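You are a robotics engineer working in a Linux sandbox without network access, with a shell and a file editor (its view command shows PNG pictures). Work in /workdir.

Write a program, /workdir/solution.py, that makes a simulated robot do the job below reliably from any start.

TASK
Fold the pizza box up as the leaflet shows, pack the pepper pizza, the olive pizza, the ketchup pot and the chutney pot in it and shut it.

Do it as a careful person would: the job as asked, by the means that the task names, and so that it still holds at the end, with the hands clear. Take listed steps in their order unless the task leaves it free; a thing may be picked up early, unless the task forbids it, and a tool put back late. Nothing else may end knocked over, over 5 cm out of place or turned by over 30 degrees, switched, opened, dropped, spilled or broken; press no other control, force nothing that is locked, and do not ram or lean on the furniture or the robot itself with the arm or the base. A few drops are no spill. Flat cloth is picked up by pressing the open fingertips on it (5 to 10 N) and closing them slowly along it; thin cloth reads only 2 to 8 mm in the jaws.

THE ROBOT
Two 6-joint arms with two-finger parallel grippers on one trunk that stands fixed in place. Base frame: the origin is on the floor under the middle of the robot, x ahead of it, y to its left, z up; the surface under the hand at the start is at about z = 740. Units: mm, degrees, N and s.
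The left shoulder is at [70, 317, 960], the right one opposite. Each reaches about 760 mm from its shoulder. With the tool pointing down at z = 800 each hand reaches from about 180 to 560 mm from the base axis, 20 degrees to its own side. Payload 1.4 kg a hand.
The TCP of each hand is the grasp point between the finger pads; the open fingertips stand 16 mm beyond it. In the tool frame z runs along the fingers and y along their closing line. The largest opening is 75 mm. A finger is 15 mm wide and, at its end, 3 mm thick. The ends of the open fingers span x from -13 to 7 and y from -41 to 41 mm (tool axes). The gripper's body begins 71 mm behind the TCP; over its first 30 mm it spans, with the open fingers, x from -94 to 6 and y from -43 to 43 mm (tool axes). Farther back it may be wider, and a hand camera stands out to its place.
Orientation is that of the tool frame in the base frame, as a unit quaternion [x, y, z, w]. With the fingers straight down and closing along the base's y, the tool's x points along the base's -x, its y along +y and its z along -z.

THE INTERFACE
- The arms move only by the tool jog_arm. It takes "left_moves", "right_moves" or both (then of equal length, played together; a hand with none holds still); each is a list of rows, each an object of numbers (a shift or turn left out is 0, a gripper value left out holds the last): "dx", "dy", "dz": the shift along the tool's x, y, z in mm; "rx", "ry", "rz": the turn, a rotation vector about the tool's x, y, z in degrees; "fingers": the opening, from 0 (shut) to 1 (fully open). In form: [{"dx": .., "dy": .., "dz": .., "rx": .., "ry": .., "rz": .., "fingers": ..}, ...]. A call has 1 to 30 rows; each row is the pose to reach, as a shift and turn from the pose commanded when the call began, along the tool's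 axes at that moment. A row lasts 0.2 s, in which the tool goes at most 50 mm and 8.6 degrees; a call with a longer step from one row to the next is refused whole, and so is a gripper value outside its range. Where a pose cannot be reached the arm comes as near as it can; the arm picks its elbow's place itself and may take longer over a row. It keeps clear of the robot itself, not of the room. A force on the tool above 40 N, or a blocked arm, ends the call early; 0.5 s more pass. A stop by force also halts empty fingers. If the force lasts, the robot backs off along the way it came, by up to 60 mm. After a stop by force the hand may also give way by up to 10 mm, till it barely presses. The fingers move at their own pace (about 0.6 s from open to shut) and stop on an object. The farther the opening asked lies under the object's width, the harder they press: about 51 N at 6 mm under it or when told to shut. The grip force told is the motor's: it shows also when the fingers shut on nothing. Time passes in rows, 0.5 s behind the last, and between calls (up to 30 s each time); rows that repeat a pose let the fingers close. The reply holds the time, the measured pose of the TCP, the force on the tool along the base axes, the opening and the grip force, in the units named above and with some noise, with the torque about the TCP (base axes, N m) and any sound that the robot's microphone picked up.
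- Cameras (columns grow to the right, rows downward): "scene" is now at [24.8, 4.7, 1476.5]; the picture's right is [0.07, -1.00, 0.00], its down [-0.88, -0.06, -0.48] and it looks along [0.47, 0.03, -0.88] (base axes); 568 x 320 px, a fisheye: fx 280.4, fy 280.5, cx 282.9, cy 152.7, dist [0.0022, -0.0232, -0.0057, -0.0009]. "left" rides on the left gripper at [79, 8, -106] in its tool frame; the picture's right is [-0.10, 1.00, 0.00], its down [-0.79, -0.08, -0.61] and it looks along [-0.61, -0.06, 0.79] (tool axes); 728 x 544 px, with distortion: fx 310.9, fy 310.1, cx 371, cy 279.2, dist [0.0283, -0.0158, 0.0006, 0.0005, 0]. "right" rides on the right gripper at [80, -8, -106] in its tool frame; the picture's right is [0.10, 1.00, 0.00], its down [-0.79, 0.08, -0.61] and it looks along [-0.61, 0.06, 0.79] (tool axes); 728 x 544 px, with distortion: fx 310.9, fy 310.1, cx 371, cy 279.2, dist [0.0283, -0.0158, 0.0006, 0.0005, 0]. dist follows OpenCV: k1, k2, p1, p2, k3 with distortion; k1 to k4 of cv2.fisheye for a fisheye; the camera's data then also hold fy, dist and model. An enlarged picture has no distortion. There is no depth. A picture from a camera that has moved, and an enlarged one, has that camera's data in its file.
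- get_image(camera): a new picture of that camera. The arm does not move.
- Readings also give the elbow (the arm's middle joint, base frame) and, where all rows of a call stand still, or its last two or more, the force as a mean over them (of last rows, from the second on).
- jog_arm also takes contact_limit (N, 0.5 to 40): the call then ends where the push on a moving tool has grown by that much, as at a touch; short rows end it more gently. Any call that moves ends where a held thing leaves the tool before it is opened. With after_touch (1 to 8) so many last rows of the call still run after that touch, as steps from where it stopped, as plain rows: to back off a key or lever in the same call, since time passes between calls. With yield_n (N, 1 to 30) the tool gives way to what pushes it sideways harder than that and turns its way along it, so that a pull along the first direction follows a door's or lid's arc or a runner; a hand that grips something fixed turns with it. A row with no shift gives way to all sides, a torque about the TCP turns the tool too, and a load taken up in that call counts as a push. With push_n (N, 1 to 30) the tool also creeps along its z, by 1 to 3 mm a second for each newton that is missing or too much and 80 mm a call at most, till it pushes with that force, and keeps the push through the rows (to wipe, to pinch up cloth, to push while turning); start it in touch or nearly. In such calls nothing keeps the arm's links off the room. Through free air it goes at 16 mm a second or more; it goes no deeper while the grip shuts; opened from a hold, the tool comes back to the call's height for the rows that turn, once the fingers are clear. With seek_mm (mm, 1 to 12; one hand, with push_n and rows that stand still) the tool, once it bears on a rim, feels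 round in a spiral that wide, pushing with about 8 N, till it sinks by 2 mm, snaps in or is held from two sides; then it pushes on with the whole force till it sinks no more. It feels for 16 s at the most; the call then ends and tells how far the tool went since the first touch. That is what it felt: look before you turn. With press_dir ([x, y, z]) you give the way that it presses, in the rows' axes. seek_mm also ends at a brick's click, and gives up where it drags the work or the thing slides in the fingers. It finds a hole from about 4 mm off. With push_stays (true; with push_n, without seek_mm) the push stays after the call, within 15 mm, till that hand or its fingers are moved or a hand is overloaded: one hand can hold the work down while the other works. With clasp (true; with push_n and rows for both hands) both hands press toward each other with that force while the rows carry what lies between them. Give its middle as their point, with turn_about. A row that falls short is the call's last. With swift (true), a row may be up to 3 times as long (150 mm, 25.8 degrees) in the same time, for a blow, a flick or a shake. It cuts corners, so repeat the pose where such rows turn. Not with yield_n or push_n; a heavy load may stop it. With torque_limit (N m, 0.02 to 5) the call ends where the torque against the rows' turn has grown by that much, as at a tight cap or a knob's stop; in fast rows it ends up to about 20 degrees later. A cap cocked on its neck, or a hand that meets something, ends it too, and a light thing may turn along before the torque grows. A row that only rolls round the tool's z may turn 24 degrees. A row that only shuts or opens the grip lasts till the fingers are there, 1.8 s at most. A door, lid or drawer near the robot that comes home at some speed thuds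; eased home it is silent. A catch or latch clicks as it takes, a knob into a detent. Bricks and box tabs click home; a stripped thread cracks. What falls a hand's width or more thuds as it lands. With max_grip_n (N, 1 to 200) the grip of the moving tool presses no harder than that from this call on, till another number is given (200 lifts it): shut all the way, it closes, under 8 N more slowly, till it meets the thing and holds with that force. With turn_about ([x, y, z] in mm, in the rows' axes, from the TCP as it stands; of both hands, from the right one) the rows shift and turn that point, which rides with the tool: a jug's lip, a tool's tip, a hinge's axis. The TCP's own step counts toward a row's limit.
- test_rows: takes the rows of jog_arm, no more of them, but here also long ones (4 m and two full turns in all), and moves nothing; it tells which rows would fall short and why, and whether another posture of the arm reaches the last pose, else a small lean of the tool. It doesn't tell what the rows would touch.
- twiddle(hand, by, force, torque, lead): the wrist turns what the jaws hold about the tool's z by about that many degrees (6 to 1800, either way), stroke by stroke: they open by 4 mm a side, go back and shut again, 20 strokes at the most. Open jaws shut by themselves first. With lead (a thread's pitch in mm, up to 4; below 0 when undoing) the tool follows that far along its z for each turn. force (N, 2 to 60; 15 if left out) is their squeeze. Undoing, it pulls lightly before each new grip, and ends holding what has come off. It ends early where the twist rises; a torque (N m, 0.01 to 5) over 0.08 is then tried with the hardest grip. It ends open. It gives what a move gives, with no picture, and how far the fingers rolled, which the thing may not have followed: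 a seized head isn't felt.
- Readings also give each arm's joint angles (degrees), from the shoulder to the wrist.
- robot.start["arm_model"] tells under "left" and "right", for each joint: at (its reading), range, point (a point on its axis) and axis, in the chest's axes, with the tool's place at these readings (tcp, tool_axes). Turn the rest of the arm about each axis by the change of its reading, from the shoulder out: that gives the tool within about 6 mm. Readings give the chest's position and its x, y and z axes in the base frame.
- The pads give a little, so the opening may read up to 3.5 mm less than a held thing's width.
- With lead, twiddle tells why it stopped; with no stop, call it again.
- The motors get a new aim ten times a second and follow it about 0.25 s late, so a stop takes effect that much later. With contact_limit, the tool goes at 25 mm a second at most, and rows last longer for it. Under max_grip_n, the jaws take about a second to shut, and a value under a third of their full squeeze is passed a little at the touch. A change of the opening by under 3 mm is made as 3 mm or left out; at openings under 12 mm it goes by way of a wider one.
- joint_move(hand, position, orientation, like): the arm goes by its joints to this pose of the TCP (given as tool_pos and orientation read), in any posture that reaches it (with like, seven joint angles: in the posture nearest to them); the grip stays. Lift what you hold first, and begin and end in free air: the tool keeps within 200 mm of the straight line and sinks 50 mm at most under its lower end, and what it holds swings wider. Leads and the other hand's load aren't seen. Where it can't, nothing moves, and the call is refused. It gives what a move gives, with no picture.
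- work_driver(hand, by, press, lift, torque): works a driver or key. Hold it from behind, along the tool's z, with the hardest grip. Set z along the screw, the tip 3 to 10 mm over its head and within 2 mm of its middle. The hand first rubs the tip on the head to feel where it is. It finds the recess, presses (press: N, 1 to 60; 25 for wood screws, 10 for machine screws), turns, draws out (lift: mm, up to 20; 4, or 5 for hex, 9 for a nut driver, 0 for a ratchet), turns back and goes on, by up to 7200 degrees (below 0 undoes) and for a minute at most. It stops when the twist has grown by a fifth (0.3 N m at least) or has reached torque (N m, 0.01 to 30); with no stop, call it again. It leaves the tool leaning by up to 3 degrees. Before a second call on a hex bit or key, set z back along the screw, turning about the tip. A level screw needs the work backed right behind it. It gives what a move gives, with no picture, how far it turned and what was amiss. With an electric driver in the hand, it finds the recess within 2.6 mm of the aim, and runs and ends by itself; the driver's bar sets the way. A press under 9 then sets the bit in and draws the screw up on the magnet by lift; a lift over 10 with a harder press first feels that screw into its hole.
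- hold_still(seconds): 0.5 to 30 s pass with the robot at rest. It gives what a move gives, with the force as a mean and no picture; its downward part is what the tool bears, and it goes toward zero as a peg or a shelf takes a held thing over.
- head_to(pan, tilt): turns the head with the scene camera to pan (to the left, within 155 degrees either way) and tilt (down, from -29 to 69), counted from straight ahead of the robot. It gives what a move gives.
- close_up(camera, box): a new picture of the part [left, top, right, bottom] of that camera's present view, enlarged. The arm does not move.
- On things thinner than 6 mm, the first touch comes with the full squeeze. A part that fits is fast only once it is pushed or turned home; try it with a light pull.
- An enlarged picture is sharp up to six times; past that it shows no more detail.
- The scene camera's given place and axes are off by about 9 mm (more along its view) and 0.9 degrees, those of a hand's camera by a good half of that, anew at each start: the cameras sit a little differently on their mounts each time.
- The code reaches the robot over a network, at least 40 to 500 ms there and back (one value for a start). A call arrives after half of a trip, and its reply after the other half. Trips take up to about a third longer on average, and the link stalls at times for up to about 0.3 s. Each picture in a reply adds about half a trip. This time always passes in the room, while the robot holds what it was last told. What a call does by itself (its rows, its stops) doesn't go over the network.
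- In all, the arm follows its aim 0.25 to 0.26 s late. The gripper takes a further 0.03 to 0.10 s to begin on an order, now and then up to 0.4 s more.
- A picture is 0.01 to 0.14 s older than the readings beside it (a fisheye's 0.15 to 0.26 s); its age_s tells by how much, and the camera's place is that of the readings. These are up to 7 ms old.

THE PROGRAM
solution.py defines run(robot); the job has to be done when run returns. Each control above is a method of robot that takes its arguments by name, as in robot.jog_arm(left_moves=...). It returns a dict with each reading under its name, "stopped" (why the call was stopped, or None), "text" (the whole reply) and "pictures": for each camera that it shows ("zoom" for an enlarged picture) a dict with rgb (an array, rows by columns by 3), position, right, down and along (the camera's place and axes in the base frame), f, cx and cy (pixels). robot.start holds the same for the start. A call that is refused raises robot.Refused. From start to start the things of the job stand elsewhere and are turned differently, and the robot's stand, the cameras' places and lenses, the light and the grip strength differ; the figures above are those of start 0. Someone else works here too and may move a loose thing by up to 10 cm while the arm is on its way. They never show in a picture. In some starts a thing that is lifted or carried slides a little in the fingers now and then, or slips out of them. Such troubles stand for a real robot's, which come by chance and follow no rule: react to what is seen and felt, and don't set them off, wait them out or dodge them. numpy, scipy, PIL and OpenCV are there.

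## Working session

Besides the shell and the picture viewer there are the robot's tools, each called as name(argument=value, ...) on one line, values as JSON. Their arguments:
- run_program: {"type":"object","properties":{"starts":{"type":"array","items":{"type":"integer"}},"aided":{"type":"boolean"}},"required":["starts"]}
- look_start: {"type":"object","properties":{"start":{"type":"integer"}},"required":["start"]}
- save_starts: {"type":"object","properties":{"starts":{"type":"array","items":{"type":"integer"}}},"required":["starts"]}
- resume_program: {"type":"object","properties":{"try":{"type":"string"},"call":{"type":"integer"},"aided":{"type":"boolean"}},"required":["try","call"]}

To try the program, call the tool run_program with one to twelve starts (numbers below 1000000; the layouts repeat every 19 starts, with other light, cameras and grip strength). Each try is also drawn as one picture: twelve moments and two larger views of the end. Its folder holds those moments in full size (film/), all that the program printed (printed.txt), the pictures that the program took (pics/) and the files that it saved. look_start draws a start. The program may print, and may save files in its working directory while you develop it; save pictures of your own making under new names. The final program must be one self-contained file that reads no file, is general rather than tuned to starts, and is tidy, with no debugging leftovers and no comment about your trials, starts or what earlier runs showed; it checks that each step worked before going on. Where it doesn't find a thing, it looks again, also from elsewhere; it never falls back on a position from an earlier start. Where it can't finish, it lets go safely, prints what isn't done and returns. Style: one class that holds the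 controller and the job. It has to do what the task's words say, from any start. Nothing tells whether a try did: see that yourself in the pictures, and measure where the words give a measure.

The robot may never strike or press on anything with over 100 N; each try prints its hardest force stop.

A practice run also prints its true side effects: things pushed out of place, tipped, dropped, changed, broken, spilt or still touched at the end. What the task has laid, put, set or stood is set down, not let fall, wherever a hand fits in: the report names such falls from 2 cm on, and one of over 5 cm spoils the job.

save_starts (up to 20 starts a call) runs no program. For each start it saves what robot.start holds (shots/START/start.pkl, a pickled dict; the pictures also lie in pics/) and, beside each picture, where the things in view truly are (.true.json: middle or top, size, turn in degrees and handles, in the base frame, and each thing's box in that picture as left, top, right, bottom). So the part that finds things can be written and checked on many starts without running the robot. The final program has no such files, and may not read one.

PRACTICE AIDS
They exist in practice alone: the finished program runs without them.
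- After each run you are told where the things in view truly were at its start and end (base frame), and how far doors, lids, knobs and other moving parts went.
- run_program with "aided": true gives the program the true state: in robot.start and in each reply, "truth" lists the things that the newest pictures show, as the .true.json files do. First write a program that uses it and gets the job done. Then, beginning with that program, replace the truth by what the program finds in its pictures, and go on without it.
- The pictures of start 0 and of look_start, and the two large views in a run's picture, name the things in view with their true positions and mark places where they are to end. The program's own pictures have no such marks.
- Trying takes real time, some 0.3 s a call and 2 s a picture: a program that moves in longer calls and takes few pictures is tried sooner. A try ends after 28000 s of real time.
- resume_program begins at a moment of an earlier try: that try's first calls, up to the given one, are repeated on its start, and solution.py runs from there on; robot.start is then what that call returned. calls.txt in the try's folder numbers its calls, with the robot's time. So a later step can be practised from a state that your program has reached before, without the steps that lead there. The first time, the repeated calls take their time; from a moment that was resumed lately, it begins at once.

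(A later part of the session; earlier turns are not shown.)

```bash
cd /workdir; cat src/j_job.py
```

```text
    # ---------------------------------------------------------------- keeping track

    def set_box(self, pose):
        """Notes a new place of the box, and of what is in it."""
        packed = {name: self.relative(place, self.box) for name, place in self.things.items() if name not in self.loose_things()}
        self.box = pose[:3]
        self.things.update({name: self.absolute(place, self.box) for name, place in packed.items()})

    def expect(self, doubt, **angles):
        """Notes at what angles a stroke should have left some creases, and how unsure that is."""
        for key, angle in angles.items():
            self.angles[key.replace('_', ' ')], self.doubts[key.replace('_', ' ')] = angle, doubt

    def expect_between(self, name, low, high):
        self.expect((high - low) / 4, **{name: (low + high) / 2})

    def search_box(self, view, doubt, slack):
        """Fits the box to a view with all creases in some doubt, first widely and then near the best place."""
        known, doubts = self.box, {name: max(value, slack * (name not in LOCKED or not self.locked)) for name, value in self.doubts.items()}
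        self.box = self.fit_box(view, doubts, doubt)[0][:3]
        fit = self.fit_box(view, doubts)
        self.box = known
        return fit

    def box_fits(self):
        """Fits of the box to ever wider searches, at last from a hand."""
        points = self.in_room(self.shape_points(self.angles))
        for margin, doubt in ((45, 30), (150, 100)):
            view = self.picture('scene', np.vstack([points + margin * shift for shift in (X + Y, -X - Y, X - Y + Z)]))
            if margin < 100:
                yield self.fit_box(view, self.doubts)
            yield self.search_box(view, doubt, doubt / 12)
        yield self.search_box(self.look_from_above(self.box), 100, 25)

    def look(self):
        """Parks the arms and sees where the box stands and how far it is folded."""
        self.park(*HANDS)
        fits = []
        for fit in self.box_fits():
            fits.append(fit)
            pose, angles, score = max(fits, key=lambda fit: fit[2])
            if score > 78 - 7 * len(fits):
                break
        else:
            raise Trouble('the box is not to be seen')
        self.angles = angles
        self.set_box(pose)
        self.doubts = {name: min(doubt, 2) for name, doubt in self.doubts.items()}
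        if self.angles['right wing'] > 80 and self.angles['back wall'] < 30:
            self.look_at_things()

    def look_from_above(self, place):
        """A picture of a place on the table from the hand that gets the best view of it."""
        count, views = 2000, []
        axes = turn(self.random.uniform(-45, 45, (count, 3)) * [1, 1, 0]) @ about(2, self.random.uniform(-180, 180, count)) @ np.diag([-1.0, 1, -1])
        away = self.random.uniform(260, 460, count)
        places = vec(*place[:2], TABLE) - apply(axes, vec(80, 0, -106) + away[:, None] * vec(-0.4, 0, 0.92))
        for hand in HANDS:
            q = self.solve(hand, places, axes)
            free = (self.joint_margin(hand, q) > 8) & (self.clearance(hand, q, OPEN) > 60) & (places[:, 2] > TABLE + 130)
            views += [(far - 500 * (tool @ vec(0.4, 0, -0.92))[2], hand, posture) for far, tool, posture in zip(away[free], axes[free], q[free])]
        if not views:
            raise Trouble('no hand can look there')
        _, hand, posture = min(views, key=lambda view: view[0])
        self.travel(hand, np.r_[posture, OPEN], rest=2)
        view = self.picture(hand)
        self.park(hand)
        return view

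    def glance(self, way):
        """Sees the box from the hand that is about to work on it."""
        view = self.picture(way['hand'])
        pose, angles, score = self.fit_box(view, self.doubts)
        if score < 62:
            pose, angles, score = max((pose, angles, score + 4), self.fit_box(view, self.doubts, 35), key=lambda fit: fit[2])
        if score < 48 or (abs(pose[:3] - self.box) > [35, 35, 14]).any():
            raise Trouble('the box is not as it was')
        self.angles.update({name: angles[name] for name, doubt in self.doubts.items() if doubt > 3})
        self.set_box(pose)
        way['frame'] = pose

    def thing_views(self):
        """Ever wider views for the pizzas and the pots, at last from a hand: each with the middle and reach of the search."""
        def around(pose, reach):
            return self.picture('scene', self.grid(pose, reach + 30, reach + 30, 20).reshape(-1, 3)), pose, reach

        tray = self.things['tray']
        view = around(tray, 190)[0]
        pose, score = self.find_tray(view, tray, 120)
        if score < 0.1:
            pose, _ = self.find_tray(self.picture('scene'), tray, 400)
        self.things['tray'] = np.r_[pose[:2], tray[2] + (pose[2] - tray[2] + 90) % 180 - 90]
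        yield [(view, pose, 190), around(self.box, 120)]
        yield [around(middle[:2] + shift, 150) for middle in (pose, self.box) for shift in itertools.product((-140, 140), repeat=2)]
        for middle in (pose, self.box):
            yield [(self.look_from_above(middle), middle, 190)]

    def look_at_things(self):
        """Finds the tray, the pizzas and the pots."""
        found = {}
        for views in self.thing_views():
            for name in PLACES:
                if name not in found:
                    pose, score = max((self.find_thing(view, name, middle, reach, found) for view, middle, reach in views), key=lambda fit: fit[1])
                    found.update({name: pose} if score > LIKENESS else {})
            self.things.update(found)
            if len(found) == len(PLACES):
                return
        raise Trouble(f'not to be seen: {", ".join(name for name in PLACES if name not in found)}')

    # ---------------------------------------------------------------- the job

    def arrange(self, works, holds=None, shapes=()):
        """Chooses hands and postures for a step. Slides the box first where that makes the step easier."""
        for attempt in range(4):
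            cost, _, way, hold = self.choose(works, holds, self.box[None], np.zeros(1))
            if attempt < 3 and (self.table_room(self.in_room(BORNE)).min() < 0 or any(self.box_room(self.box, shape) < 4 for shape in shapes)):
                cost = np.inf
            if cost < 1.5 + attempt or attempt == 3:
                break
            least, place, _, _ = self.choose(works, holds, *self.placements(*shapes))
            self.note('place', cost, least, place)
            if least >= cost - 0.2 or abs(place - self.box).max() < 1:
                break
            self.slide(place)
            self.look()
        if way is None:
            raise Trouble('no hand can get at it')
        self.note('plan', cost, way, hold)
        return way, hold

    def approach(self, way):
        """Brings a hand over its work and looks from there."""
        place = way['tcp'][0] + way['axes'][0] @ vec(0, way['finger'] * way['opening'] / 2, TIP)
        self.travel(way['hand'], self.stroke(way, place), rest=2)
        self.glance(way)

    def let_go(self):
        """Opens the hands a little and lifts them off their work, setting them more upright on the way."""
        for hand in HANDS:
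            if abs(self.aimed_joints(hand) - PARKED).max() > 8:
                self.trim[hand], tip, axes = np.zeros(6), self.fingertip(hand), self.pose(hand)[1]
                righting = 30 * np.cross(axes[:, 2], -Z)
                opening = min(self.reading[hand + '_grip_width'] + 14, OPEN)
                for heights in ((0,), (0, 0, 0), (15, 40, 70)):
                    points = [self.waypoint(hand, tip + height * Z, turn(righting * height / 70) @ axes, opening) for height in heights]
                    self.play({hand: self.rows_through(hand, points, 20)}, max_grip_n=200)
                    self.anchor(hand)

    def bend(self, name):
        """Overbends a panel, stroke by stroke, till it stays up. Its first strokes are short ones."""
        most, enough, _ = BENDS[name.split()[-1]]
        way, _ = self.arrange(self.straddle_options(name))
        self.doubts[name] = max(self.doubts[name], 10)
        self.approach(way)
        start, last_strokes, reached = self.box, 2, 0
        for dip in np.roll([2, 3.5, 1, 5, 2, 3.5, 0, 6.5], self.tries[f'fold the {name}']):
            before = self.angles[name]
            last_strokes -= before > enough - 12
            if before >= enough or last_strokes < 0 or np.linalg.norm(self.box - start) > 25:
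                break
            goal = most if before > 31 or before > 24 and reached > 69 else 52 + 0.8 * before
            self.expect_between(name, before - 8, 0.6 * goal + 4)
            reached = self.straddle(way, before, goal, dip)
            self.expect_between(name, before - 8, max(0.6 * reached + 4, before + 4) + 6 * (reached > 140))
            for ear in self.angles:
                if PANELS[ear][0] == name and reached > 140:
                    self.expect_between(ear, -50, 4)
            self.glance(way)
            self.doubts[name] = 4
        self.move({way['hand']: [self.stroke(way, self.felt(way) + 45 * Z, axes=way['axes'][2])]}, 20)

    def turn_ear(self, ear):
        spots = [(x, y, 0) for x in (-55, 0, 55) for y in (-55, 0, 60)]
        way, hold = self.arrange(self.ear_options(ear), self.hold_options(spots, self.angles))
        self.approach(hold)
        self.press(hold)
        self.doubts[ear] = max(self.doubts[ear], 12)
        self.approach(way)
        self.fold_ear(way, ear)
        self.let_up(hold)

    def roll_front(self):
        standing = self.angles['front wall'] > 84
        spots = [(x, y, cost) for x in (-55, 0, 55) for y, cost in ((25, 0), (48, 0.1), (68, 0.9))]
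        way, hold = self.arrange(self.front_options(), self.hold_options(spots, self.angles))
        self.approach(hold)
        self.press(hold, 6)
        self.approach(way)
        for push in (14, 18, 11, 16, None):
            if self.angles['front wall'] > 20:
                break
            if push is None:
                raise Trouble('the front wall stays flat')
            self.lift_front(way, push)
            self.glance(way)
        self.heard = ''
        self.fold_inner_wall(way)
        self.seat_tabs(way)
        self.locked = 'click' in self.heard or standing and self.tries['lock the front wall'] > 2
        if self.locked:
            self.expect(0, **LOCKED)
        self.let_up(hold)

    def is_packed(self, name):
        """Whether a thing lies near its place in the box, clear of the ways of the wings, the flap and the back wall."""
        x, y, angle = self.relative(self.things[name], self.box)
        half = vec(*SIZES[name.split()[-1]][:2]) / 2
        if name.endswith('pizza'):
            half = abs(about(2, angle)[:2, :2]) @ (half - 5) + 5
        return np.hypot(x - PLACES[name][0], y - PLACES[name][1]) < 18 and abs(x) + half[0] < 89 and -72 < y - half[1] and y + half[1] < 89

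    def pack(self, name):
        """Puts a thing into the box, after bringing the box and the tray within one hand's reach."""
        for attempt in range(3):
            cost, way, goal = self.plan_carry(name)
            if cost < 1.5 + attempt or attempt == 2:
                break
            least, box, tray = self.plan_packing([other for other in PLACES if not self.is_packed(other)])
            self.note('packing', cost, least, box, tray)
            if not np.isfinite(least) or abs(np.r_[box - self.box, tray - self.things['tray']]).max() < 1:
                break
            if abs(box - self.box).max() > 1:
                self.slide(box)
                self.look()
            if abs(tray - self.things['tray']).max() > 1:
                self.draw_tray(tray)
            self.look()
        if not np.isfinite(cost):
            raise Trouble('no hand can get at it')
        self.note('plan', cost, way)
        self.carry(name, way, goal)

    def tray_is_home(self):
        return (abs(self.things['tray'] - self.home) < [22, 22, 12]).all()

    def raise_back(self):
        shapes = [{**self.angles, 'lid': angle} for angle in (15, 30, 50, 75)]
        way, hold = self.arrange(self.shut_options(), self.wall_options(), shapes)
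        self.approach(hold)
        self.hold_wall(hold)
        self.approach(way)
        self.raise_lid(way, hold)

    def shut(self):
        way, post = self.arrange(self.tuck_options(), self.post_options(), [self.angles])
        self.doubts.update({'back wall': 6, 'lid': 6})
        self.approach(way)
        self.shut_lid(way, post)
        self.expect(20, back_wall=80)
        self.expect(30, lid=90, flap=85)

    def press_lid(self):
        """Presses the tucked lid down on the walls."""
        spots = [self.on_panel('lid', (x, 290, 0)) for x in (-40, 0, 40)]
        options = [self.option(about(2, roll) @ self.tool_axes(Y, 0, lean), [spot + 60 * Z, spot], 0, cost=(lean / 40) ** 2 + abs(spot[0]) / 80, spot=spot)
                   for spot, roll, lean in itertools.product(spots, range(0, 360, 45), (-25, 0, 25))]
        way, _ = self.arrange(options)
        self.approach(way)
        hand, spot = way['hand'], way['spot']
        self.settle(hand, self.stroke(way, spot + 14 * Z))
        self.move({hand: [self.stroke(way, vec(*spot[:2], 53), -force * Z) for force in (0, 5, 9)]}, 4, rest=5)
        self.st('pressed', hand)
        self.move({hand: [self.stroke(way, spot + height * Z) for height in (0, 60)]}, 12)
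        self.expect(8, lid=self.angles['lid'], back_wall=self.angles['back wall'])

    def get_ready(self):
        for hand in HANDS:
            q = self.aimed_joints(hand)
            self.move({hand: [np.r_[q[0], PARKED[1:5], q[5], OPEN], np.r_[PARKED, OPEN]]}, 45)
        self.call('head_to', pan=-8, tilt=62)
        self.call('hold_still', seconds=0.5)
        self.calibrate()
        self.look_at_things()
        self.home = self.things['tray']

    def steps(self):
        """The steps of the job in their order: what to do, whether it is done, and how to do it."""
        angles = self.angles
        raised, swing = angles['back wall'] > 30, angles['back wall'] + angles['lid']

        def bend(name, settled):
            what = f'fold the {name}'
            return what, settled or angles[name] > BENDS[name.split()[-1]][2] - 2 * max(self.tries[what] - 1, 0), self.bend, name

        def ears(end, settled):
            return [(f'turn in the {ear}', settled or angles[ear] > 72, self.turn_ear, ear) for ear in (f'left {end} ear', f'right {end} ear')]

        sides = [bend(f'{side} side', self.locked or angles[f'{side} front ear'] > 30) for side in SIDES]
        if not any(step[1] for step in sides):
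            sides.sort(key=lambda step: self.choose(self.straddle_options(step[3]), None, self.box[None], np.zeros(1))[0])
        return [*sides, *ears('front', self.locked), ('lock the front wall', self.locked, self.roll_front),
                *ears('back', raised or len(self.loose_things()) < len(self.things)), *[bend(name, raised) for name in ('flap', 'left wing', 'right wing')],
                *[(f'pack the {name}', raised or self.is_packed(name), self.pack, name) for name in PLACES],
                ('put the tray back', self.tray_is_home(), self.draw_tray, self.home),
                ('raise the back wall', raised, self.raise_back),
                ('shut the lid', swing > 160, self.shut),
                ('press the lid home', swing > 177 - 2 * self.tries['press the lid home'], self.press_lid)]

    def work(self):
        """Looks, takes the first step that isn't done and looks again, till all are done."""
        while True:
            what = 'see the box'
            try:
                self.look()
                self.checkpoint(what)
                left = [step for step in self.steps() if not step[1]]
                self.undone = [step[0] for step in left]
                if not left:
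                    return
                what, _, step, *arguments = left[0]
                if self.tries[what] < TRIES:
                    step(*arguments)
            except Trouble as trouble:
                print(f'{what}: {trouble}')
                self.let_go()
            self.tries[what] += 1
            if self.tries[what] > TRIES:
                return

    def do_job(self):
        try:
            self.get_ready()
            self.work()
        except (Trouble, self.robot.Refused) as trouble:
            print(trouble)
            self.let_go()
        print('Not done: ' + '; '.join(self.undone) if self.undone else 'The box is folded, packed and shut.')
```

```bash
cd /workdir; cat src/h_pack.py src/i_shut.py
```

```text
    # ---------------------------------------------------------------- packing

    @staticmethod
    def relative(pose, frame):
        """A pose on the table (x, y, turn), seen from another."""
        return np.r_[(pose[:2] - frame[:2]) @ about(2, frame[2])[:2, :2], pose[2] - frame[2]]

    @staticmethod
    def absolute(pose, frame):
        return np.r_[frame[:2] + about(2, frame[2])[:2, :2] @ pose[:2], frame[2] + pose[2]]

    def loose_things(self):
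        """The things that aren't in the box."""
        return [name for name, pose in self.things.items() if name == 'tray' or abs(self.relative(pose, self.box)[:2]).max() > 90]

    def grasp_options(self, name, step=30):
        """Ways to hold a pizza or a pot, in its own frame."""
        middle, depth, opening, step = (18, 7, 70, 180) if name.endswith('pizza') else (29, 12, 66, step)
        options = []
        for roll, lean in itertools.product(range(0, 360, step), LEANS):
            axes = about(2, roll) @ self.tool_axes(Y, 0, lean)
            place = middle * Z + axes @ vec(2, 0, depth)
            options.append(self.option(axes, [place + 70 * Z, place], opening, cost=(lean / 35) ** 2, spot=place, lean=lean))
        return options

    def rim_options(self):
        """Ways to hold the tray by its rim, in its own frame."""
        spots = [(sign * 73, y, -sign * X) for sign in (1, -1) for y in (-115, -37, 61)]
        spots += [(x, sign * 148, -sign * Y) for sign in (1, -1) for x in (-45, 0, 45)]
        things = {name: self.relative(pose, self.things['tray']) for name, pose in self.things.items()}
        balls, options = self.hand_balls(26), []
        for (x, y, inward), back, lean, flip in itertools.product(spots, (0, 18), (-32, -16, 0, 16, 32), (1, -1)):
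            place, axes = vec(x, y, 6 + abs(lean) / 12), self.tool_axes(inward, back, lean, flip)
            middles = place + (balls[:, :3] - TIP * Z) @ axes.T + TABLE * Z
            room = (self.things_distance(middles, ['tray'], things) - balls[:, 3]).min()
            if room > 0:
                cost = (lean / 60) ** 2 + back / 40 + self.tightness(room, 0, 10) / 3
                options.append(self.option(axes, [place + 55 * Z, place], 26, cost=cost, spot=place))
        return options

    def tray_outline(self, trays):
        x, y = np.meshgrid(np.linspace(-75, 75, 5), np.linspace(-150, 150, 9))
        origin, frame = self.box_frame(trays)
        return origin[..., None, :] + np.c_[x.ravel(), y.ravel(), np.full(x.size, 2)] @ np.swapaxes(frame, -1, -2)

    def tray_moves(self):
        """Places that the tray can be drawn to: their fares, and for the best holds their costs and the arm's balls on the way."""
        tray = self.things['tray']
        moves = np.array(list(itertools.product(np.arange(-300, 31, 30.0), np.arange(-270, 271, 30.0), (-50, -25, 0, 25, 50))))
        moves = moves[np.argsort(np.linalg.norm(moves, axis=1))]
        for share in (1, 0.6, 0.3):
            outline = self.tray_outline(tray + share * moves)
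            room = np.minimum(self.room_distance(outline + 30 * Z), self.table_room(outline) + 55).min(-1)
            moves = moves[room >= min(room[0] - 2 + 10 * share, 12)]
        costs, balls = [], []
        for hand in HANDS:
            cost, q = self.rate(hand, self.rim_options(), tray + moves, ())
            cost = np.where(abs(q[:, :, 1, 5] - q[0, :, 1, 5]) < 90, np.maximum(cost, cost[0]), np.inf)
            best = np.argsort(cost)[:, :5]
            costs.append(np.take_along_axis(cost, best, 1))
            balls.append(self.arm_balls(hand, np.linspace(q[0, best, 1], q[np.arange(len(q))[:, None], best, 1], 3, axis=2), 26))
        costs = np.concatenate(costs, 1) + 2.5 + np.linalg.norm(moves * [1, 1, 2.4], axis=1)[:, None] / 120
        costs[0] = 0
        keep = costs.min(1) < np.inf
        return tray + moves[keep], costs[keep], np.concatenate([middles for middles, _ in balls], 1)[keep], balls[0][1]

    def plan_packing(self, names):
        """Where the box and the tray have to stand for a hand to reach both. The first of the things counts most."""
        trays, rim_costs, rim_balls, radii = self.tray_moves()
        boxes, fares = self.placements()
        totals = rim_costs.min(1)[:, None] + fares
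        for name in names:
            options, pose = self.grasp_options(name, 60), self.relative(self.things[name], trays[0])
            picks = [self.absolute(pose, tray if (abs(pose[:2]) < [75, 150]).all() else trays[0]) for tray in trays]
            puts = [self.absolute(vec(*PLACES[name], 0), box) for box in boxes]
            cost = np.inf if name == names[0] else 4
            snug = self.snugness(options, self.absolute(vec(*PLACES[name], 0), self.box)[None], [name], -10)
            for hand in HANDS:
                pick, put = (self.rate(hand, options, np.array(poses), ())[0] for poses in (picks, puts))
                put += snug
                pick, put = (part.reshape(len(part), -1, len(LEANS)).min(1) for part in (pick, put))
                cost = np.minimum(cost, (pick[:, None] + put).min(-1))
            totals = totals + cost
        best = (totals[0].min(), boxes[totals[0].argmin()], trays[0])
        for m in np.argsort(totals[1:].min(1)) + 1:
            chosen = np.nonzero(totals[m] < best[0])[0]
            if len(chosen) == 0:
                break
            origin, frame = self.box_frame(boxes[chosen])
            tray_room, hand_room = (box_distance((points.reshape(-1, 3) - origin[:, None]) @ frame, *OPEN_BOX).reshape(-1, *points.shape[:-1])
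                                    for points in (self.tray_outline(np.linspace(trays[0], trays[m], 4)[1:]), rim_balls[m]))
            total = totals[m, chosen] + self.tightness(tray_room.min((1, 2)), 8, 28)
            total += (rim_costs[m] - rim_costs[m].min() + self.tightness((hand_room - radii).min((2, 3)), 3, 15)).min(1)
            best = min(best, (total.min(), boxes[chosen[total.argmin()]], trays[m]), key=lambda plan: plan[0])
        return best

    def draw_tray(self, goal):
        """Slides the tray by its rim."""
        start, options, plans = self.things['tray'], self.rim_options(), []
        for hand in HANDS:
            cost, q = self.rate(hand, options, np.linspace(start, goal, 3), ())
            cost = cost + self.snugness(options, np.linspace(start, goal, 3), self.things)
            cost = np.where(np.ptp(q[:, :, 1, 5], axis=0) < 90, cost.max(0), np.inf)
            plans.append((cost.min(), dict(options[cost.argmin()], hand=hand)))
        cost, way = min(plans, key=lambda plan: plan[0])
        if not np.isfinite(cost):
            raise Trouble('no hand can move the tray')
        self.note('tray', cost, way)
        hand, place = way['hand'], way['spot']

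        def hold(tray, opening, height=0.0):
            return self.stroke(dict(way, frame=tray), place + height * Z, opening=opening)

        self.park(OTHER[hand])
        self.travel(hand, hold(start, 26, 55), rest=2)
        start = self.sight(hand, 'tray')
        self.settle(hand, hold(start, 26, 18))
        self.settle(hand, hold(start, 26), 6)
        self.move({hand: [hold(start, 0)]}, rest=6, max_grip_n=40)
        self.st('rim', hand)
        held = self.reading[hand + '_grip_width'] > 0.8
        if held:
            self.move({hand: [hold(tray, 0, 1) for tray in np.linspace(start, goal, 16)]}, 8, rest=2)
            for name, pose in self.things.items():
                if (abs(self.relative(pose, start)[:2]) < [75, 150]).all():
                    self.things[name] = self.absolute(self.relative(pose, start), goal)
            self.things['tray'] = goal
        end = goal if held else start
        self.move({hand: [hold(end, 18, 1)] * 3 + [hold(end, 18, 55)]}, 15)

    def sight(self, hand, name):
        """The pose of the tray, a pizza or a pot as the hand over it sees it."""
        view, known = self.picture(hand), self.things[name]
        others = {other: self.things[other] for other in PLACES if other != name}
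        pose, score = self.find_tray(view, known, 50) if name == 'tray' else self.find_thing(view, name, known, 60, others)
        if score < (0.1 if name == 'tray' else LIKENESS) or abs(pose - known)[:2].max() > 25:
            raise Trouble(f'the {name} is not where it was')
        return np.r_[pose[:2], known[2] + (not name.endswith('pot')) * ((pose[2] - known[2] + 90) % 180 - 90)]

    def snugness(self, options, poses, skip, wider=0):
        """The cost of how near the hand comes to the card and to other things, for each option at each of these poses."""
        balls = self.hand_balls(options[0]['opening'] + wider)
        middles = np.array([o['tcp'][:, None] + balls[:, :3] @ o['axes'].transpose(0, 2, 1) for o in options])
        middles = np.array([origin + middles @ frame.T for origin, frame in zip(*self.box_frame(poses))])
        distance = np.minimum(self.things_distance(middles, skip), self.card_distance(self.in_box(middles), self.angles, ['base']))
        return self.tightness((distance - balls[:, 3]).min((-1, -2)), -1, 8) / 2

    def plan_carry(self, name):
        """The grasp for a thing, and its pose in the box."""
        options = self.grasp_options(name)
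        turns = (0, 180) if name.endswith('pizza') else range(0, 360, 30)
        poses = np.array([self.things[name]] + [self.absolute(vec(*PLACES[name], angle), self.box) for angle in turns])
        plans = []
        for hand in HANDS:
            cost, q = self.rate(hand, options, poses, ())
            cost[0] += self.snugness(options, poses[:1], [name, 'tray'])[0]
            cost[1:] += self.snugness(options, poses[1:], [name], -10)
            total = cost[0] + cost[1:] + abs(q[1:, :, 0, 5] - q[0, :, 0, 5]) / 300
            slot, best = np.unravel_index(total.argmin(), total.shape)
            plans.append((total[slot, best], dict(options[best], hand=hand), poses[1 + slot]))
        return min(plans, key=lambda plan: plan[0])

    def carry(self, name, way, goal):
        """Puts a thing into the box. Tells whether the hand kept it all the way."""
        hand, place, start = way['hand'], way['spot'], self.things[name]
        width = SIZES[name.split()[-1]][1]

        def hold(pose, opening, height=0.0):
            return self.stroke(dict(way, frame=pose), place + height * Z, opening=opening)

        def holding():
            return width - 15 < self.reading[hand + '_grip_width'] < width + 8

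        self.park(OTHER[hand])
        self.travel(hand, hold(start, way['opening'], 70), rest=2)
        start = self.sight(hand, name)
        self.settle(hand, hold(start, way['opening'], 30))
        self.settle(hand, hold(start, way['opening']), 8)
        self.move({hand: [hold(start, 0)]}, rest=12, max_grip_n=3 if name.endswith('pizza') else 6)
        self.st('grasp', hand)
        if not holding():
            self.move({hand: [hold(start, way['opening'])] * 3 + [hold(start, way['opening'], 70)]})
            return False
        ends = hold(start, 0, 68), hold(goal, 0, 68)
        between = np.linspace(*ends, 12)
        position, axes, _ = self.chain(hand, between[:, :6])
        level = axes[0] @ np.eye(3)
        rows = []
        for tcp, tool in zip(np.linspace(position[0], position[-1], 12), axes):
            swing = np.degrees(np.arctan2(np.cross(level[:, 1], tool[:, 1])[2], level[:, 1] @ tool[:, 1]))
            rows.append(np.r_[self.solve(hand, tcp, about(2, swing) @ level), 0])
        kept = self.move({hand: rows}, 16, holding=True) and holding()
        if kept:
            self.peek(hand)
            self.settle(hand, hold(goal, 0, 40))
            kept = self.move({hand: [hold(goal, 0, -1)]}, 5, rest=2, holding=True) and holding()
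        self.st('set', hand)
        here = np.r_[self.aimed_joints(hand), width + 10]
        self.move({hand: [here] * 4})
        self.anchor(hand)
        position, axes = self.pose(hand)
        self.move({hand: [np.r_[self.solve(hand, position + height * Z, axes), width + 10] for height in (15, 40, 70)]}, 15)
        if kept:
            self.things[name] = goal
        return kept

    # ---------------------------------------------------------------- shutting

    def lid_pose(self, way, wall, lid, reach):
        """The place of the shut fingertips and the tool's axes that push the lid so far from its crease."""
        swing = wall + lid
        back = np.interp(swing, [0, 60, 100, 130], [way['back'], 46, 46, 38])
        axes = self.tool_axes(-Y, back, way['lean'], way['flip'])
        on_face, corner = (self.on_panel('lid', (way['x'], 146.7 + s, -2), back_wall=wall, lid=lid) for s in (reach, 184))
        if swing < 62:
            return corner + (184 - reach) * self.tool_axes(-Y, back - 14)[:, 2], axes
        return on_face, axes

    def shut_options(self):
        """Ways to lift the lid by its far edge, to push the back wall upright and the lid down."""
        path = [(0, 0, 184), (5, 35, 160), (6, 72, 125), (0, 78, 3), (90, 40, 3)]
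        options = []
        for x, lean, flip, back in itertools.product((-30, 0, 30), range(-36, 37, 12), (1, -1), (44, 34)):
            way = dict(x=x, lean=lean, flip=flip, back=back)
            places, axes = zip(*[self.lid_pose(way, *stage) for stage in path])
            options.append(self.option(np.array([axes[0], *axes]), [places[0] + vec(0, 40, 70), *places], 0,
                                       cost=(lean / 45) ** 2 + abs(x) / 100 + (44 - back) / 30, foot=places[0], **way))
        return options

    def wall_options(self):
        """Ways to hold the front wall."""
        return [self.option(self.tool_axes(Y, 0, lean, flip), [(x, -93.2, 95), (x, -93.2, 20)], 34, cost=(lean / 45) ** 2 + abs(x) / 100,
                            spot=vec(x, -93.2, 20), lean=lean, flip=flip)
                for x, lean, flip in itertools.product((-30, 0, 30), range(-36, 37, 12), (1, -1))]

    def hold_wall(self, hold):
        hand, place = hold['hand'], hold['spot']
        self.settle(hand, self.stroke(hold, place + 44 * Z))
        self.settle(hand, self.stroke(hold, place), 10)
        self.move({hand: [self.stroke(hold, place, opening=0)]}, rest=5, max_grip_n=60)
        self.st('wall held', hand)

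    def brace(self, hold, place, force):
        return self.stroke(hold, place, force * Y, 0, self.tool_axes(Y, -force / 3, hold['lean'], hold['flip']))

    def raise_lid(self, way, hold):
        """Lifts a flat lid by its far edge till it stays up a little; then gets under it and down to its crease."""
        hand, flat = way['hand'], self.angles['back wall'] + self.angles['lid'] < 14
        self.expect(17, back_wall=31, lid=28)

        def push(wall, lid, reach, shift=(0, 0, 0), force=(0, 0, 0)):
            place, axes = self.lid_pose(way, wall, lid, reach)
            return self.stroke(way, place + shift, force, axes=axes)

        def go(tag, start, end, count=6, step=12, **more):
            self.move({hand: [push(*stage, **more) for stage in np.linspace(start, end, count)[1:]]}, step)
            self.show(tag, hand)

        self.settle(hand, push(0, 0, 184, (0, 40, 14)))
        self.settle(hand, push(0, 0, 184, (0, 14, 8)), 8)
        held = self.felt(hold)
        if flat:
            self.move({hand: [push(0, 0, 184, (0, 10, 2)), push(0, 0, 184, (0, 8, -2))]}, 4)
            self.show('table', hand)
            ground = (self.felt(way)[2] + 1) * Z
            self.move({hand: [push(0, 0, 184, ground + 8 * Y)] + [push(0, 0, 184, ground, (0, -force, -2)) for force in (0, 3, 6, 9)],
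                       hold['hand']: [self.brace(hold, held + force * Y, force) for force in (0, 0, 2, 4, 6)]}, 4)
            self.show('corner', hand)
            stages = (0, 0, 8), (1, 3, 7), (3, 12, 6), (5, 40, 5), (6, 68, 4)
            for first, last in zip(stages, stages[1:]):
                rows = [push(wall, lid, 184, ground, (0, -force * cos_sin(wall + lid - 12)[0], -force * cos_sin(wall + lid - 12)[1]))
                        for wall, lid, force in np.linspace(first, last, 7)[1:]]
                self.move({hand: rows, hold['hand']: [self.brace(hold, held + (last[2] - 4) * Y, last[2] - 2)]}, 10)
                self.show(f'arc {last[1]}', hand)
            self.call('hold_still', seconds=5)
            go('down', (6, 64, 186), (3, 36, 188))
            go('off', (3, 36, 188), (0, 10, 204))
        else:
            self.move({hand: [push(0, 10, 204)]})
        go('under', (0, 10, 204), (1, 12, 154), step=8)
        self.snap((0, 300, 40), 70)
        go('40', (1, 12, 154), (5, 35, 152))
        go('60', (5, 35, 152), (6, 54, 145))
        go('75', (6, 56, 145), (5, 70, 110))
        go('low', (5, 70, 110), (0, 72, 30), 4)
        self.settle(hand, push(0, 78, 3, (0, 9, 5)), 8)
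        self.move({hand: [push(0, 78, 3, (0, 7, -3)), push(0, 78, 3, (0, -1, -3))]}, 4)
        self.show('crease', hand)
        self.snap((0, 90, 60), 70)
        self.push_wall(way, hold, held)

    def push_wall(self, way, hold, held):
        hand = way['hand']
        shift = (self.felt(way) - self.lid_pose(way, 0, 78, 2)[0]) * [0, 1, 0]

        def push(wall, inward, lift):
            c, s = cos_sin(wall)
            place = vec(way['x'], 96.6 + 53.5 * c + 1.5 * s, 1.5 + (53.5 - 4 * s) * s)
            return self.stroke(way, place + shift, vec(0, -inward * c - lift * s, lift * c - inward * s), axes=self.lid_pose(way, wall, 40, 0)[1])

        self.move({hand: [push(0, force, 0) for force in (4, 8, 11)], hold['hand']: [self.brace(hold, held, force) for force in (4, 8, 11)]}, 5)
        self.show('pushed', hand)
        for part in np.array_split(np.linspace(0, 54, 18), 3):
            self.move({hand: [push(wall, 11 - wall / 14, min(2 + wall / 3, 6)) for wall in part]}, 5)
            self.show(f'wall {part[-1]:.0f}', hand)
        self.move({hand: [push(wall, 7 - (wall - 54) / 9, 6) for wall in np.linspace(57, 88, 10)]}, 5)
        self.show('wall 90', hand)
        self.call('hold_still', seconds=10)
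        self.move({hand: [push(wall, 0, 0) for wall in (75, 60, 45)] + [self.stroke(way, vec(way['x'], 200, 40) + shift, axes=self.lid_pose(way, 45, 0, 0)[1])],
                   hold['hand']: [self.stroke(hold, held, opening=0)]}, 8)
        self.move({hold['hand']: [self.stroke(hold, held + height * Z) for height in (0, 0, 0, 75)]}, 10, max_grip_n=200)
        self.show('off', hand)

    def lid_angles(self, swing):
        """How the back wall and the lid share a swing, pushed from where they rest."""
        wall, lid = self.angles['back wall'], self.angles['lid']
        wall = np.interp(swing, [min(wall + lid, 140), 143, 153], [min(wall, 85), 85, 90])
        return {'back wall': wall, 'lid': swing - wall}

    def on_lid(self, x, swing, reach):
        return self.on_panel('lid', (x, 146.7 + reach, -1), **self.lid_angles(swing))

    def tuck_options(self):
        """Ways to lower the lid with one finger and to tuck its flap in with the other."""
        rest, options = self.angles['back wall'] + self.angles['lid'], []
        for x, lean, flip, back in itertools.product((-25, 0, 25), range(-30, 31, 10), (1, -1), (16, 0, -18, -36)):
            start = self.on_lid(x, rest, 160) + 25 * Y
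            axes = [self.tool_axes(-Y, tilt, lean, flip) for tilt in (back, back, 0, -14, 10)]
            places = [start + 70 * Z, start, self.on_lid(x, 160, 155), self.on_lid(x, 172, 110), self.on_lid(x, 180, 118)]
            options.append(self.option(axes, places, OPEN, -flip, (lean / 35) ** 2 + abs(x) / 60 + (16 - back) / 45,
                                       x=x, lean=lean, flip=flip, back=back, alone=2))
        return options

    def post_options(self):
        """Ways to stand the shut fingers on the table, against the back wall."""
        return [self.option(self.tool_axes(-Y, 17, lean, flip), [(0, 135, 80), (0, 107, 0)], 0, cost=(lean / 40) ** 2,
                            spot=vec(0, 107, 0), foot=vec(0, 107, 0), lean=lean, flip=flip)
                for lean, flip in itertools.product(range(-30, 31, 10), (1, -1))]

    def shut_lid(self, way, post):
        hand, x, flare = way['hand'], way['x'], self.angles['flap']
        rest = self.angles['back wall'] + self.angles['lid']

        def tool(back):
            return self.tool_axes(-Y, back, way['lean'], way['flip'])

        def lower(swing, back, reach, shift=(0, 0, 0), down=0.0):
            return self.stroke(way, self.on_lid(x, swing, reach) + shift, -down * Z, axes=tool(back))

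        def tuck(swing, flap, back, force):
            place = self.on_panel('flap', (x, 329.5 + 28, 0), flap=flap, **self.lid_angles(swing))
            return self.stroke(dict(way, finger=way['flip']), place, force * Y, OPEN, tool(back))

        def go(tag, rows, step):
            self.move({hand: rows}, step)
            self.show(tag, hand, way['finger']); self.st('   outer', hand, -way['finger'])

        self.settle(hand, lower(rest, way['back'], 160, (0, 25, 50)))
        go('behind', [lower(rest, way['back'], 160, (0, 25, 0))], 15)
        go('120', [lower(swing, way['back'], 160) for swing in np.linspace(rest, 120, 6)], 12)
        go('145', [lower(swing, way['back'], 160, down=1) for swing in np.linspace(120, 145, 5)], 10)
        go('160', [lower(*stage, down=1.5) for stage in np.linspace((145, way['back'], 160), (160, 0, 155), 5)], 8)
        self.snap((0, -30, 70), 60)
        self.expect(3, back_wall=88)
        self.expect(25, lid=70)
        self.expect(10, flap=flare)
        self.glance(way)
        if self.angles['lid'] < 52 or self.reading[hand + '_gripper_force'] > 8:
            self.expect(25, back_wall=50, lid=40)
            raise Trouble('the lid has not come down freely')
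        spot = post['spot'] + x * X
        self.travel(post['hand'], self.stroke(post, spot + vec(0, 28, 80)))
        self.peek(post['hand'])
        self.settle(post['hand'], self.stroke(post, spot + vec(0, 14, 14)))
        self.press(dict(post, spot=spot))
        self.snap((0, -30, 70), 60)
        go('half', [tuck(*stage) for stage in np.linspace((161, flare, -1, 0), (162, 85, -4, 5), 5)], 6)
        go('in', [tuck(*stage) for stage in np.linspace((162, 85, -4, 5), (163, 110, -8, 10), 5)], 6)
        self.snap((0, -60, 70), 50)
        go('down', [tuck(*stage) for stage in np.linspace((163, 110, -8, 10), (172, 106, -14, 10), 6)], 5)
        go('eased', [tuck(*stage) for stage in np.linspace((172, 106, -14, 10), (171, 80, -10, 0), 4)], 6)
        self.snap((0, -60, 60), 50)
        go('rolled', [lower(172, back, 118, down=2) for back in (-4, 4, 10)], 6)
        go('home', [lower(swing, 10, 118, down=down) for swing, down in ((175, 4), (178, 6), (180, 8))], 4)
        go('let go', [lower(180, 10, 118, (0, 0, height)) for height in (0, 15, 70)], 12)
        self.let_up(post)
```

```bash
cd /workdir; ls runs | tail -14; cat tmp/g; cat tmp/sk.py; ls runs/080_start26 | head -40
```

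```text
079_start34
079_start36
080_start19
080_start20
080_start21
080_start24
080_start26
080_start28
080_start29
080_start30
080_start31
080_start33
080_start36
080_start37
#!/bin/bash
# g RUN_startN from to [egrep pattern] : compact log between call numbers
awk -v a=$2 -v b=$3 '{n=substr($1,2)+0; if(n>=a&&n<=b) print}' /workdir/runs/$1/log.txt | grep -v -e '   B' -e '^\[[0-9 s]*\] KEY jog_arm stopped' -e 'stops so far' -e '] snap' -e '] SAVED' -e '   outer' | grep -E "${4:-.}" | sed -E 's/^\[([0-9]+) [0-9]+s\]/\1/; s/ tip / /; s/np.float64//g; s/array//g; s/; the commanded pose is now the measured one//; s/, approached as far as the arm can//; s/ lag \[[^]]*\]//; s/\[ +/[/g; s/ +/ /g; s/\. / /g; s/\.\]/]/g; s/ cpu [0-9]+//; s/stopped in row//; s/ \(1 is at the shoulder\)//' | cut -c1-${5:-170}
"""strokes table: sk.py RUN [kind]"""
import sys,glob,re,numpy as np
kind=sys.argv[2] if len(sys.argv)>2 else 'side'
for d in sorted(glob.glob(f'/workdir/runs/{sys.argv[1]}_start*')):
    A={}; box=None; out=[]; cur=None; key=None
    for l in open(d+'/log.txt'):
        for k,v in re.findall(r' ([A-Z]+)=(-?\d+)',l): A[k]=int(v)
        m=re.search(r'box\[\s*(\S+)\s+(\S+)\s+(\S+)\s*\]',l)
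        if m: box=np.array([float(x) for x in m.groups()])
        m=re.search(r'plan fold the ([a-z ]+) \S+ (\w)\{.lean.: (-?\d+)',l)
        if m:
            key=''.join(w[0] for w in m[1].split()).upper() if kind in m[1] else None
            if key: out.append(f'\n  {key} {m[2]}{m[3]}:')
            last=A.get(key,0)
        elif '] plan' in l: key=None
        if not key: continue
        m=re.search(r'squeeze\d+ a(-?\d+)',l)
        if m: cur=dict(a=int(m[1]),t=last,b=box,top=0,po='')
        if cur:
            if ' to ' in l or ' over ' in l or 'dwell' in l: cur['top']=max(cur['top'],A.get(key,0))
            if ' over ' in l and not cur['po']: cur['po']=f"P{cur['pre']}"
            cur['pre']=A.get(key,0)
            if '] rest' in l or 'TROUBLE' in l:
                last=A.get(key,0); s=np.linalg.norm((box-cur['b'])[:2])
                out.append(f" {cur['t']}"+(f"~{cur['a']}" if abs(cur['a']-cur['t'])>6 else '')+f">{cur['po']}/{cur['top']}"+(f"s{s:.0f}" if s>9 else '')+('!' if 'TROUBLE' in l else '')); cur=None
                out.append('') 
        if 'LOOKED' in l: out.append(f' ={A.get(key,0)}'); key=None
    print(d.split('_')[-1],''.join(out).replace('\n ',' |'))
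calls.txt
film
film.png
log.txt
pics
printed.txt
rec_0037_001.pkl
rec_0037_002.pkl
rec_0038_003.pkl
rec_0040_004.pkl
rec_0048_005.pkl
rec_0050_006.pkl
rec_0058_007.pkl
rec_0060_008.pkl
rec_0068_009.pkl
rec_0070_010.pkl
rec_0079_011.pkl
rec_0089_012.pkl
rec_0104_013.pkl
rec_0119_014.pkl
rec_0136_015.pkl
rec_0149_016.pkl
rec_0167_017.pkl
rec_0187_018.pkl
rec_0191_019.pkl
rec_0193_020.pkl
rec_0204_021.pkl
rec_0207_022.pkl
rec_0224_023.pkl
rec_0246_024.pkl
rec_0264_025.pkl
rec_0268_026.pkl
rec_0270_027.pkl
rec_0280_028.pkl
rec_0298_029.pkl
rec_0312_030.pkl
rec_0330_031.pkl
rec_0348_032.pkl
rec_0352_033.pkl
rec_0354_034.pkl
```

```bash
cd /workdir; grep -n "ear" runs/080_start26/log.txt | head -8 | cut -c1-250; echo; tmp/g 080_start26 340 380 . 260 | head -30
```

```text
459:[766 1402s] place turn in the left front ear inf 4.48 [ 377.2 -205.6  164.9] box [ 517.2 -245.6  164.9] cpu 96
460:[766 1402s] slide turn in the left front ear 0.0 8 r{'spot': [105.2, -55.0, 30.7], 'side': 'right'} box [ 517.2 -245.6  164.9] cpu 98
477:[781 1441s] place turn in the left front ear 2.72 2.72 [ 379.5 -205.9  164.9] box [ 379.5 -205.9  164.9] cpu 108
478:[781 1441s] plan turn in the left front ear 2.72 r{'flip': 1, 'lean': 0, 'most': 145, 'askew': 24} l{'spot': [0.0, 60.0, 3.0]} box [ 379.5 -205.9  164.9] cpu 108
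492:[792 1474s] KEY jog_arm the left forearm leant on something, up to 65 N 
495:[792 1474s] KEY jog_arm stopped in row 2 (left hand) the force on the tool passed its limit at 110 N (the readings are from after the stop) (forearm on the other arm); the commanded pose is now the measu
496:[792 1474s] TROUBLE Trouble('the arm was stopped: stopped in row 2 (left hand): the force on the tool passed its limit at 110 N (the readings are from after the stop) (forearm on the other arm); the commanded pose is now the measured one')
497:[793 1476s] KEY jog_arm the left forearm leant on something, up to 34 N 

340 to 49 t7 w64 r [-78.4 57.1 -0.1] F [-2.8 -2 21.1] w 60.8 g 0.1 LS=42 box[457 -226 155]
341 to 67 t17 w59 r [-76.6 57.9 -1.3] F [-2.9 -1.2 20.5] w 57.4 g 0.0 LS=54 box[457 -225 155]
342 to 86 t28 w51 r [-77.5 57.3 -1.8] F [-6.9 1.2 14.9] w 49.8 g 2.3 LS=64 box[453 -224 155]
343 to 107 t38 w40 r [-76.3 56.1 -1.5] F [-8.4 1.3 18.5] w 41.0 g 10.9 LS=68 box[442 -219 155]
344 to 131 t43 w21 r [-73 55.8 -4.6] F [-5.6 0.8 22 ] w 41.0 g 13.4 LS=74 box[440 -217 155]
345 STOPPED  2 (right hand): the held thing left the tool; the comma [([-0.5, 0.6, 0.3], ([628.2, -523.2, 265.9])), ([-0.5, 1.1, 7.3], ([-92.3, 56.5, 19.6]))]
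347 rest r [-68.6 55.7 19.1] F [-1.1 0.1 -5.2] w 74.9 g 0.1 LS=38 box[434 -214 155]
348 fit 32 right 11.0 [0.3 0.3 0 1 ] {'LS': 6} {} 83
352 fit 33 scene 11.0 [0.6 -0.1 0.2 -0 ] {'LS': 6} {} 87
352 LOOKED fold the left side RS=73 LS=38 box[434 -214 155] SEEN RS74 LS44
352 plan fold the left side 0.0 r{'lean': 0, 'flip': 1} box [431.5 -215.9 155 ]
354 fit 34 right 11.0 [-0.1 -0.9 0.3 -1.7] {'LS': -1} {} 79
359 squeeze12 a37 dip0 d29 h30 t-2 w69 r [-76.1 59.8 -1 ] F [4.2 2.2 23.5] w 61.2 g 4.1 LS=40 box[435 -214 155]
360 to 54 t7 w63 r [-74.3 58.3 -0.6] F [-2.5 -1.6 23.8] w 60.4 g 0.0 LS=51 box[435 -214 155]
361 to 72 t16 w57 r [-71.7 59.2 -1.7] F [-2 -1.6 24.7] w 57.4 g 0.0 LS=64 box[435 -215 155]
362 to 91 t26 w48 r [-70.8 59.7 -1.7] F [-1.4 -0.3 23.2] w 46.4 g 0.0 LS=85 box[435 -215 155]
363 to 113 t35 w35 r [-71.2 59.7 -2.6] F [-1.6 0.5 24.2] w 32.7 g 0.1 LS=108 box[435 -215 155]
364 to 137 t43 w20 r [-72.1 59.8 -2.6] F [1 0.6 24.9] w 17.5 g 0.0 LS=130 box[435 -215 155]
365 to 140 t43 w19 r [-72 59.8 -2.9] F [0.5 0.6 25.7] w 17.5 g 0.1 box[435 -215 155]
367 rest r [-75 59.5 25.2] F [-4.7 -3.8 -4.5] w 74.5 g 0.0 LS=68 box[433 -214 156]
368 fit 35 right 11.0 [-1.9 -0.9 -0.2 0.1] {'LS': -2} {} 83
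376 UNSETTLED right [-2.8 -1.7 0.9] q [6.6 40.9 99.3 26.1 97.7 -59.8] lack [-0 -0 0.1 0.6 -0.1 -0.1] trim [0.1 0.1 -0.2 0 0.6 0.3] F [-6.2 -1.7 1.1]
380 squeeze12 a66 dip0 d38 h27 t15 w69 r [-62.5 60.4 -0.4] F [-1.5 -0.5 23 ] w 60.4 g 0.1 LS=74 box[433 -214 156]
```

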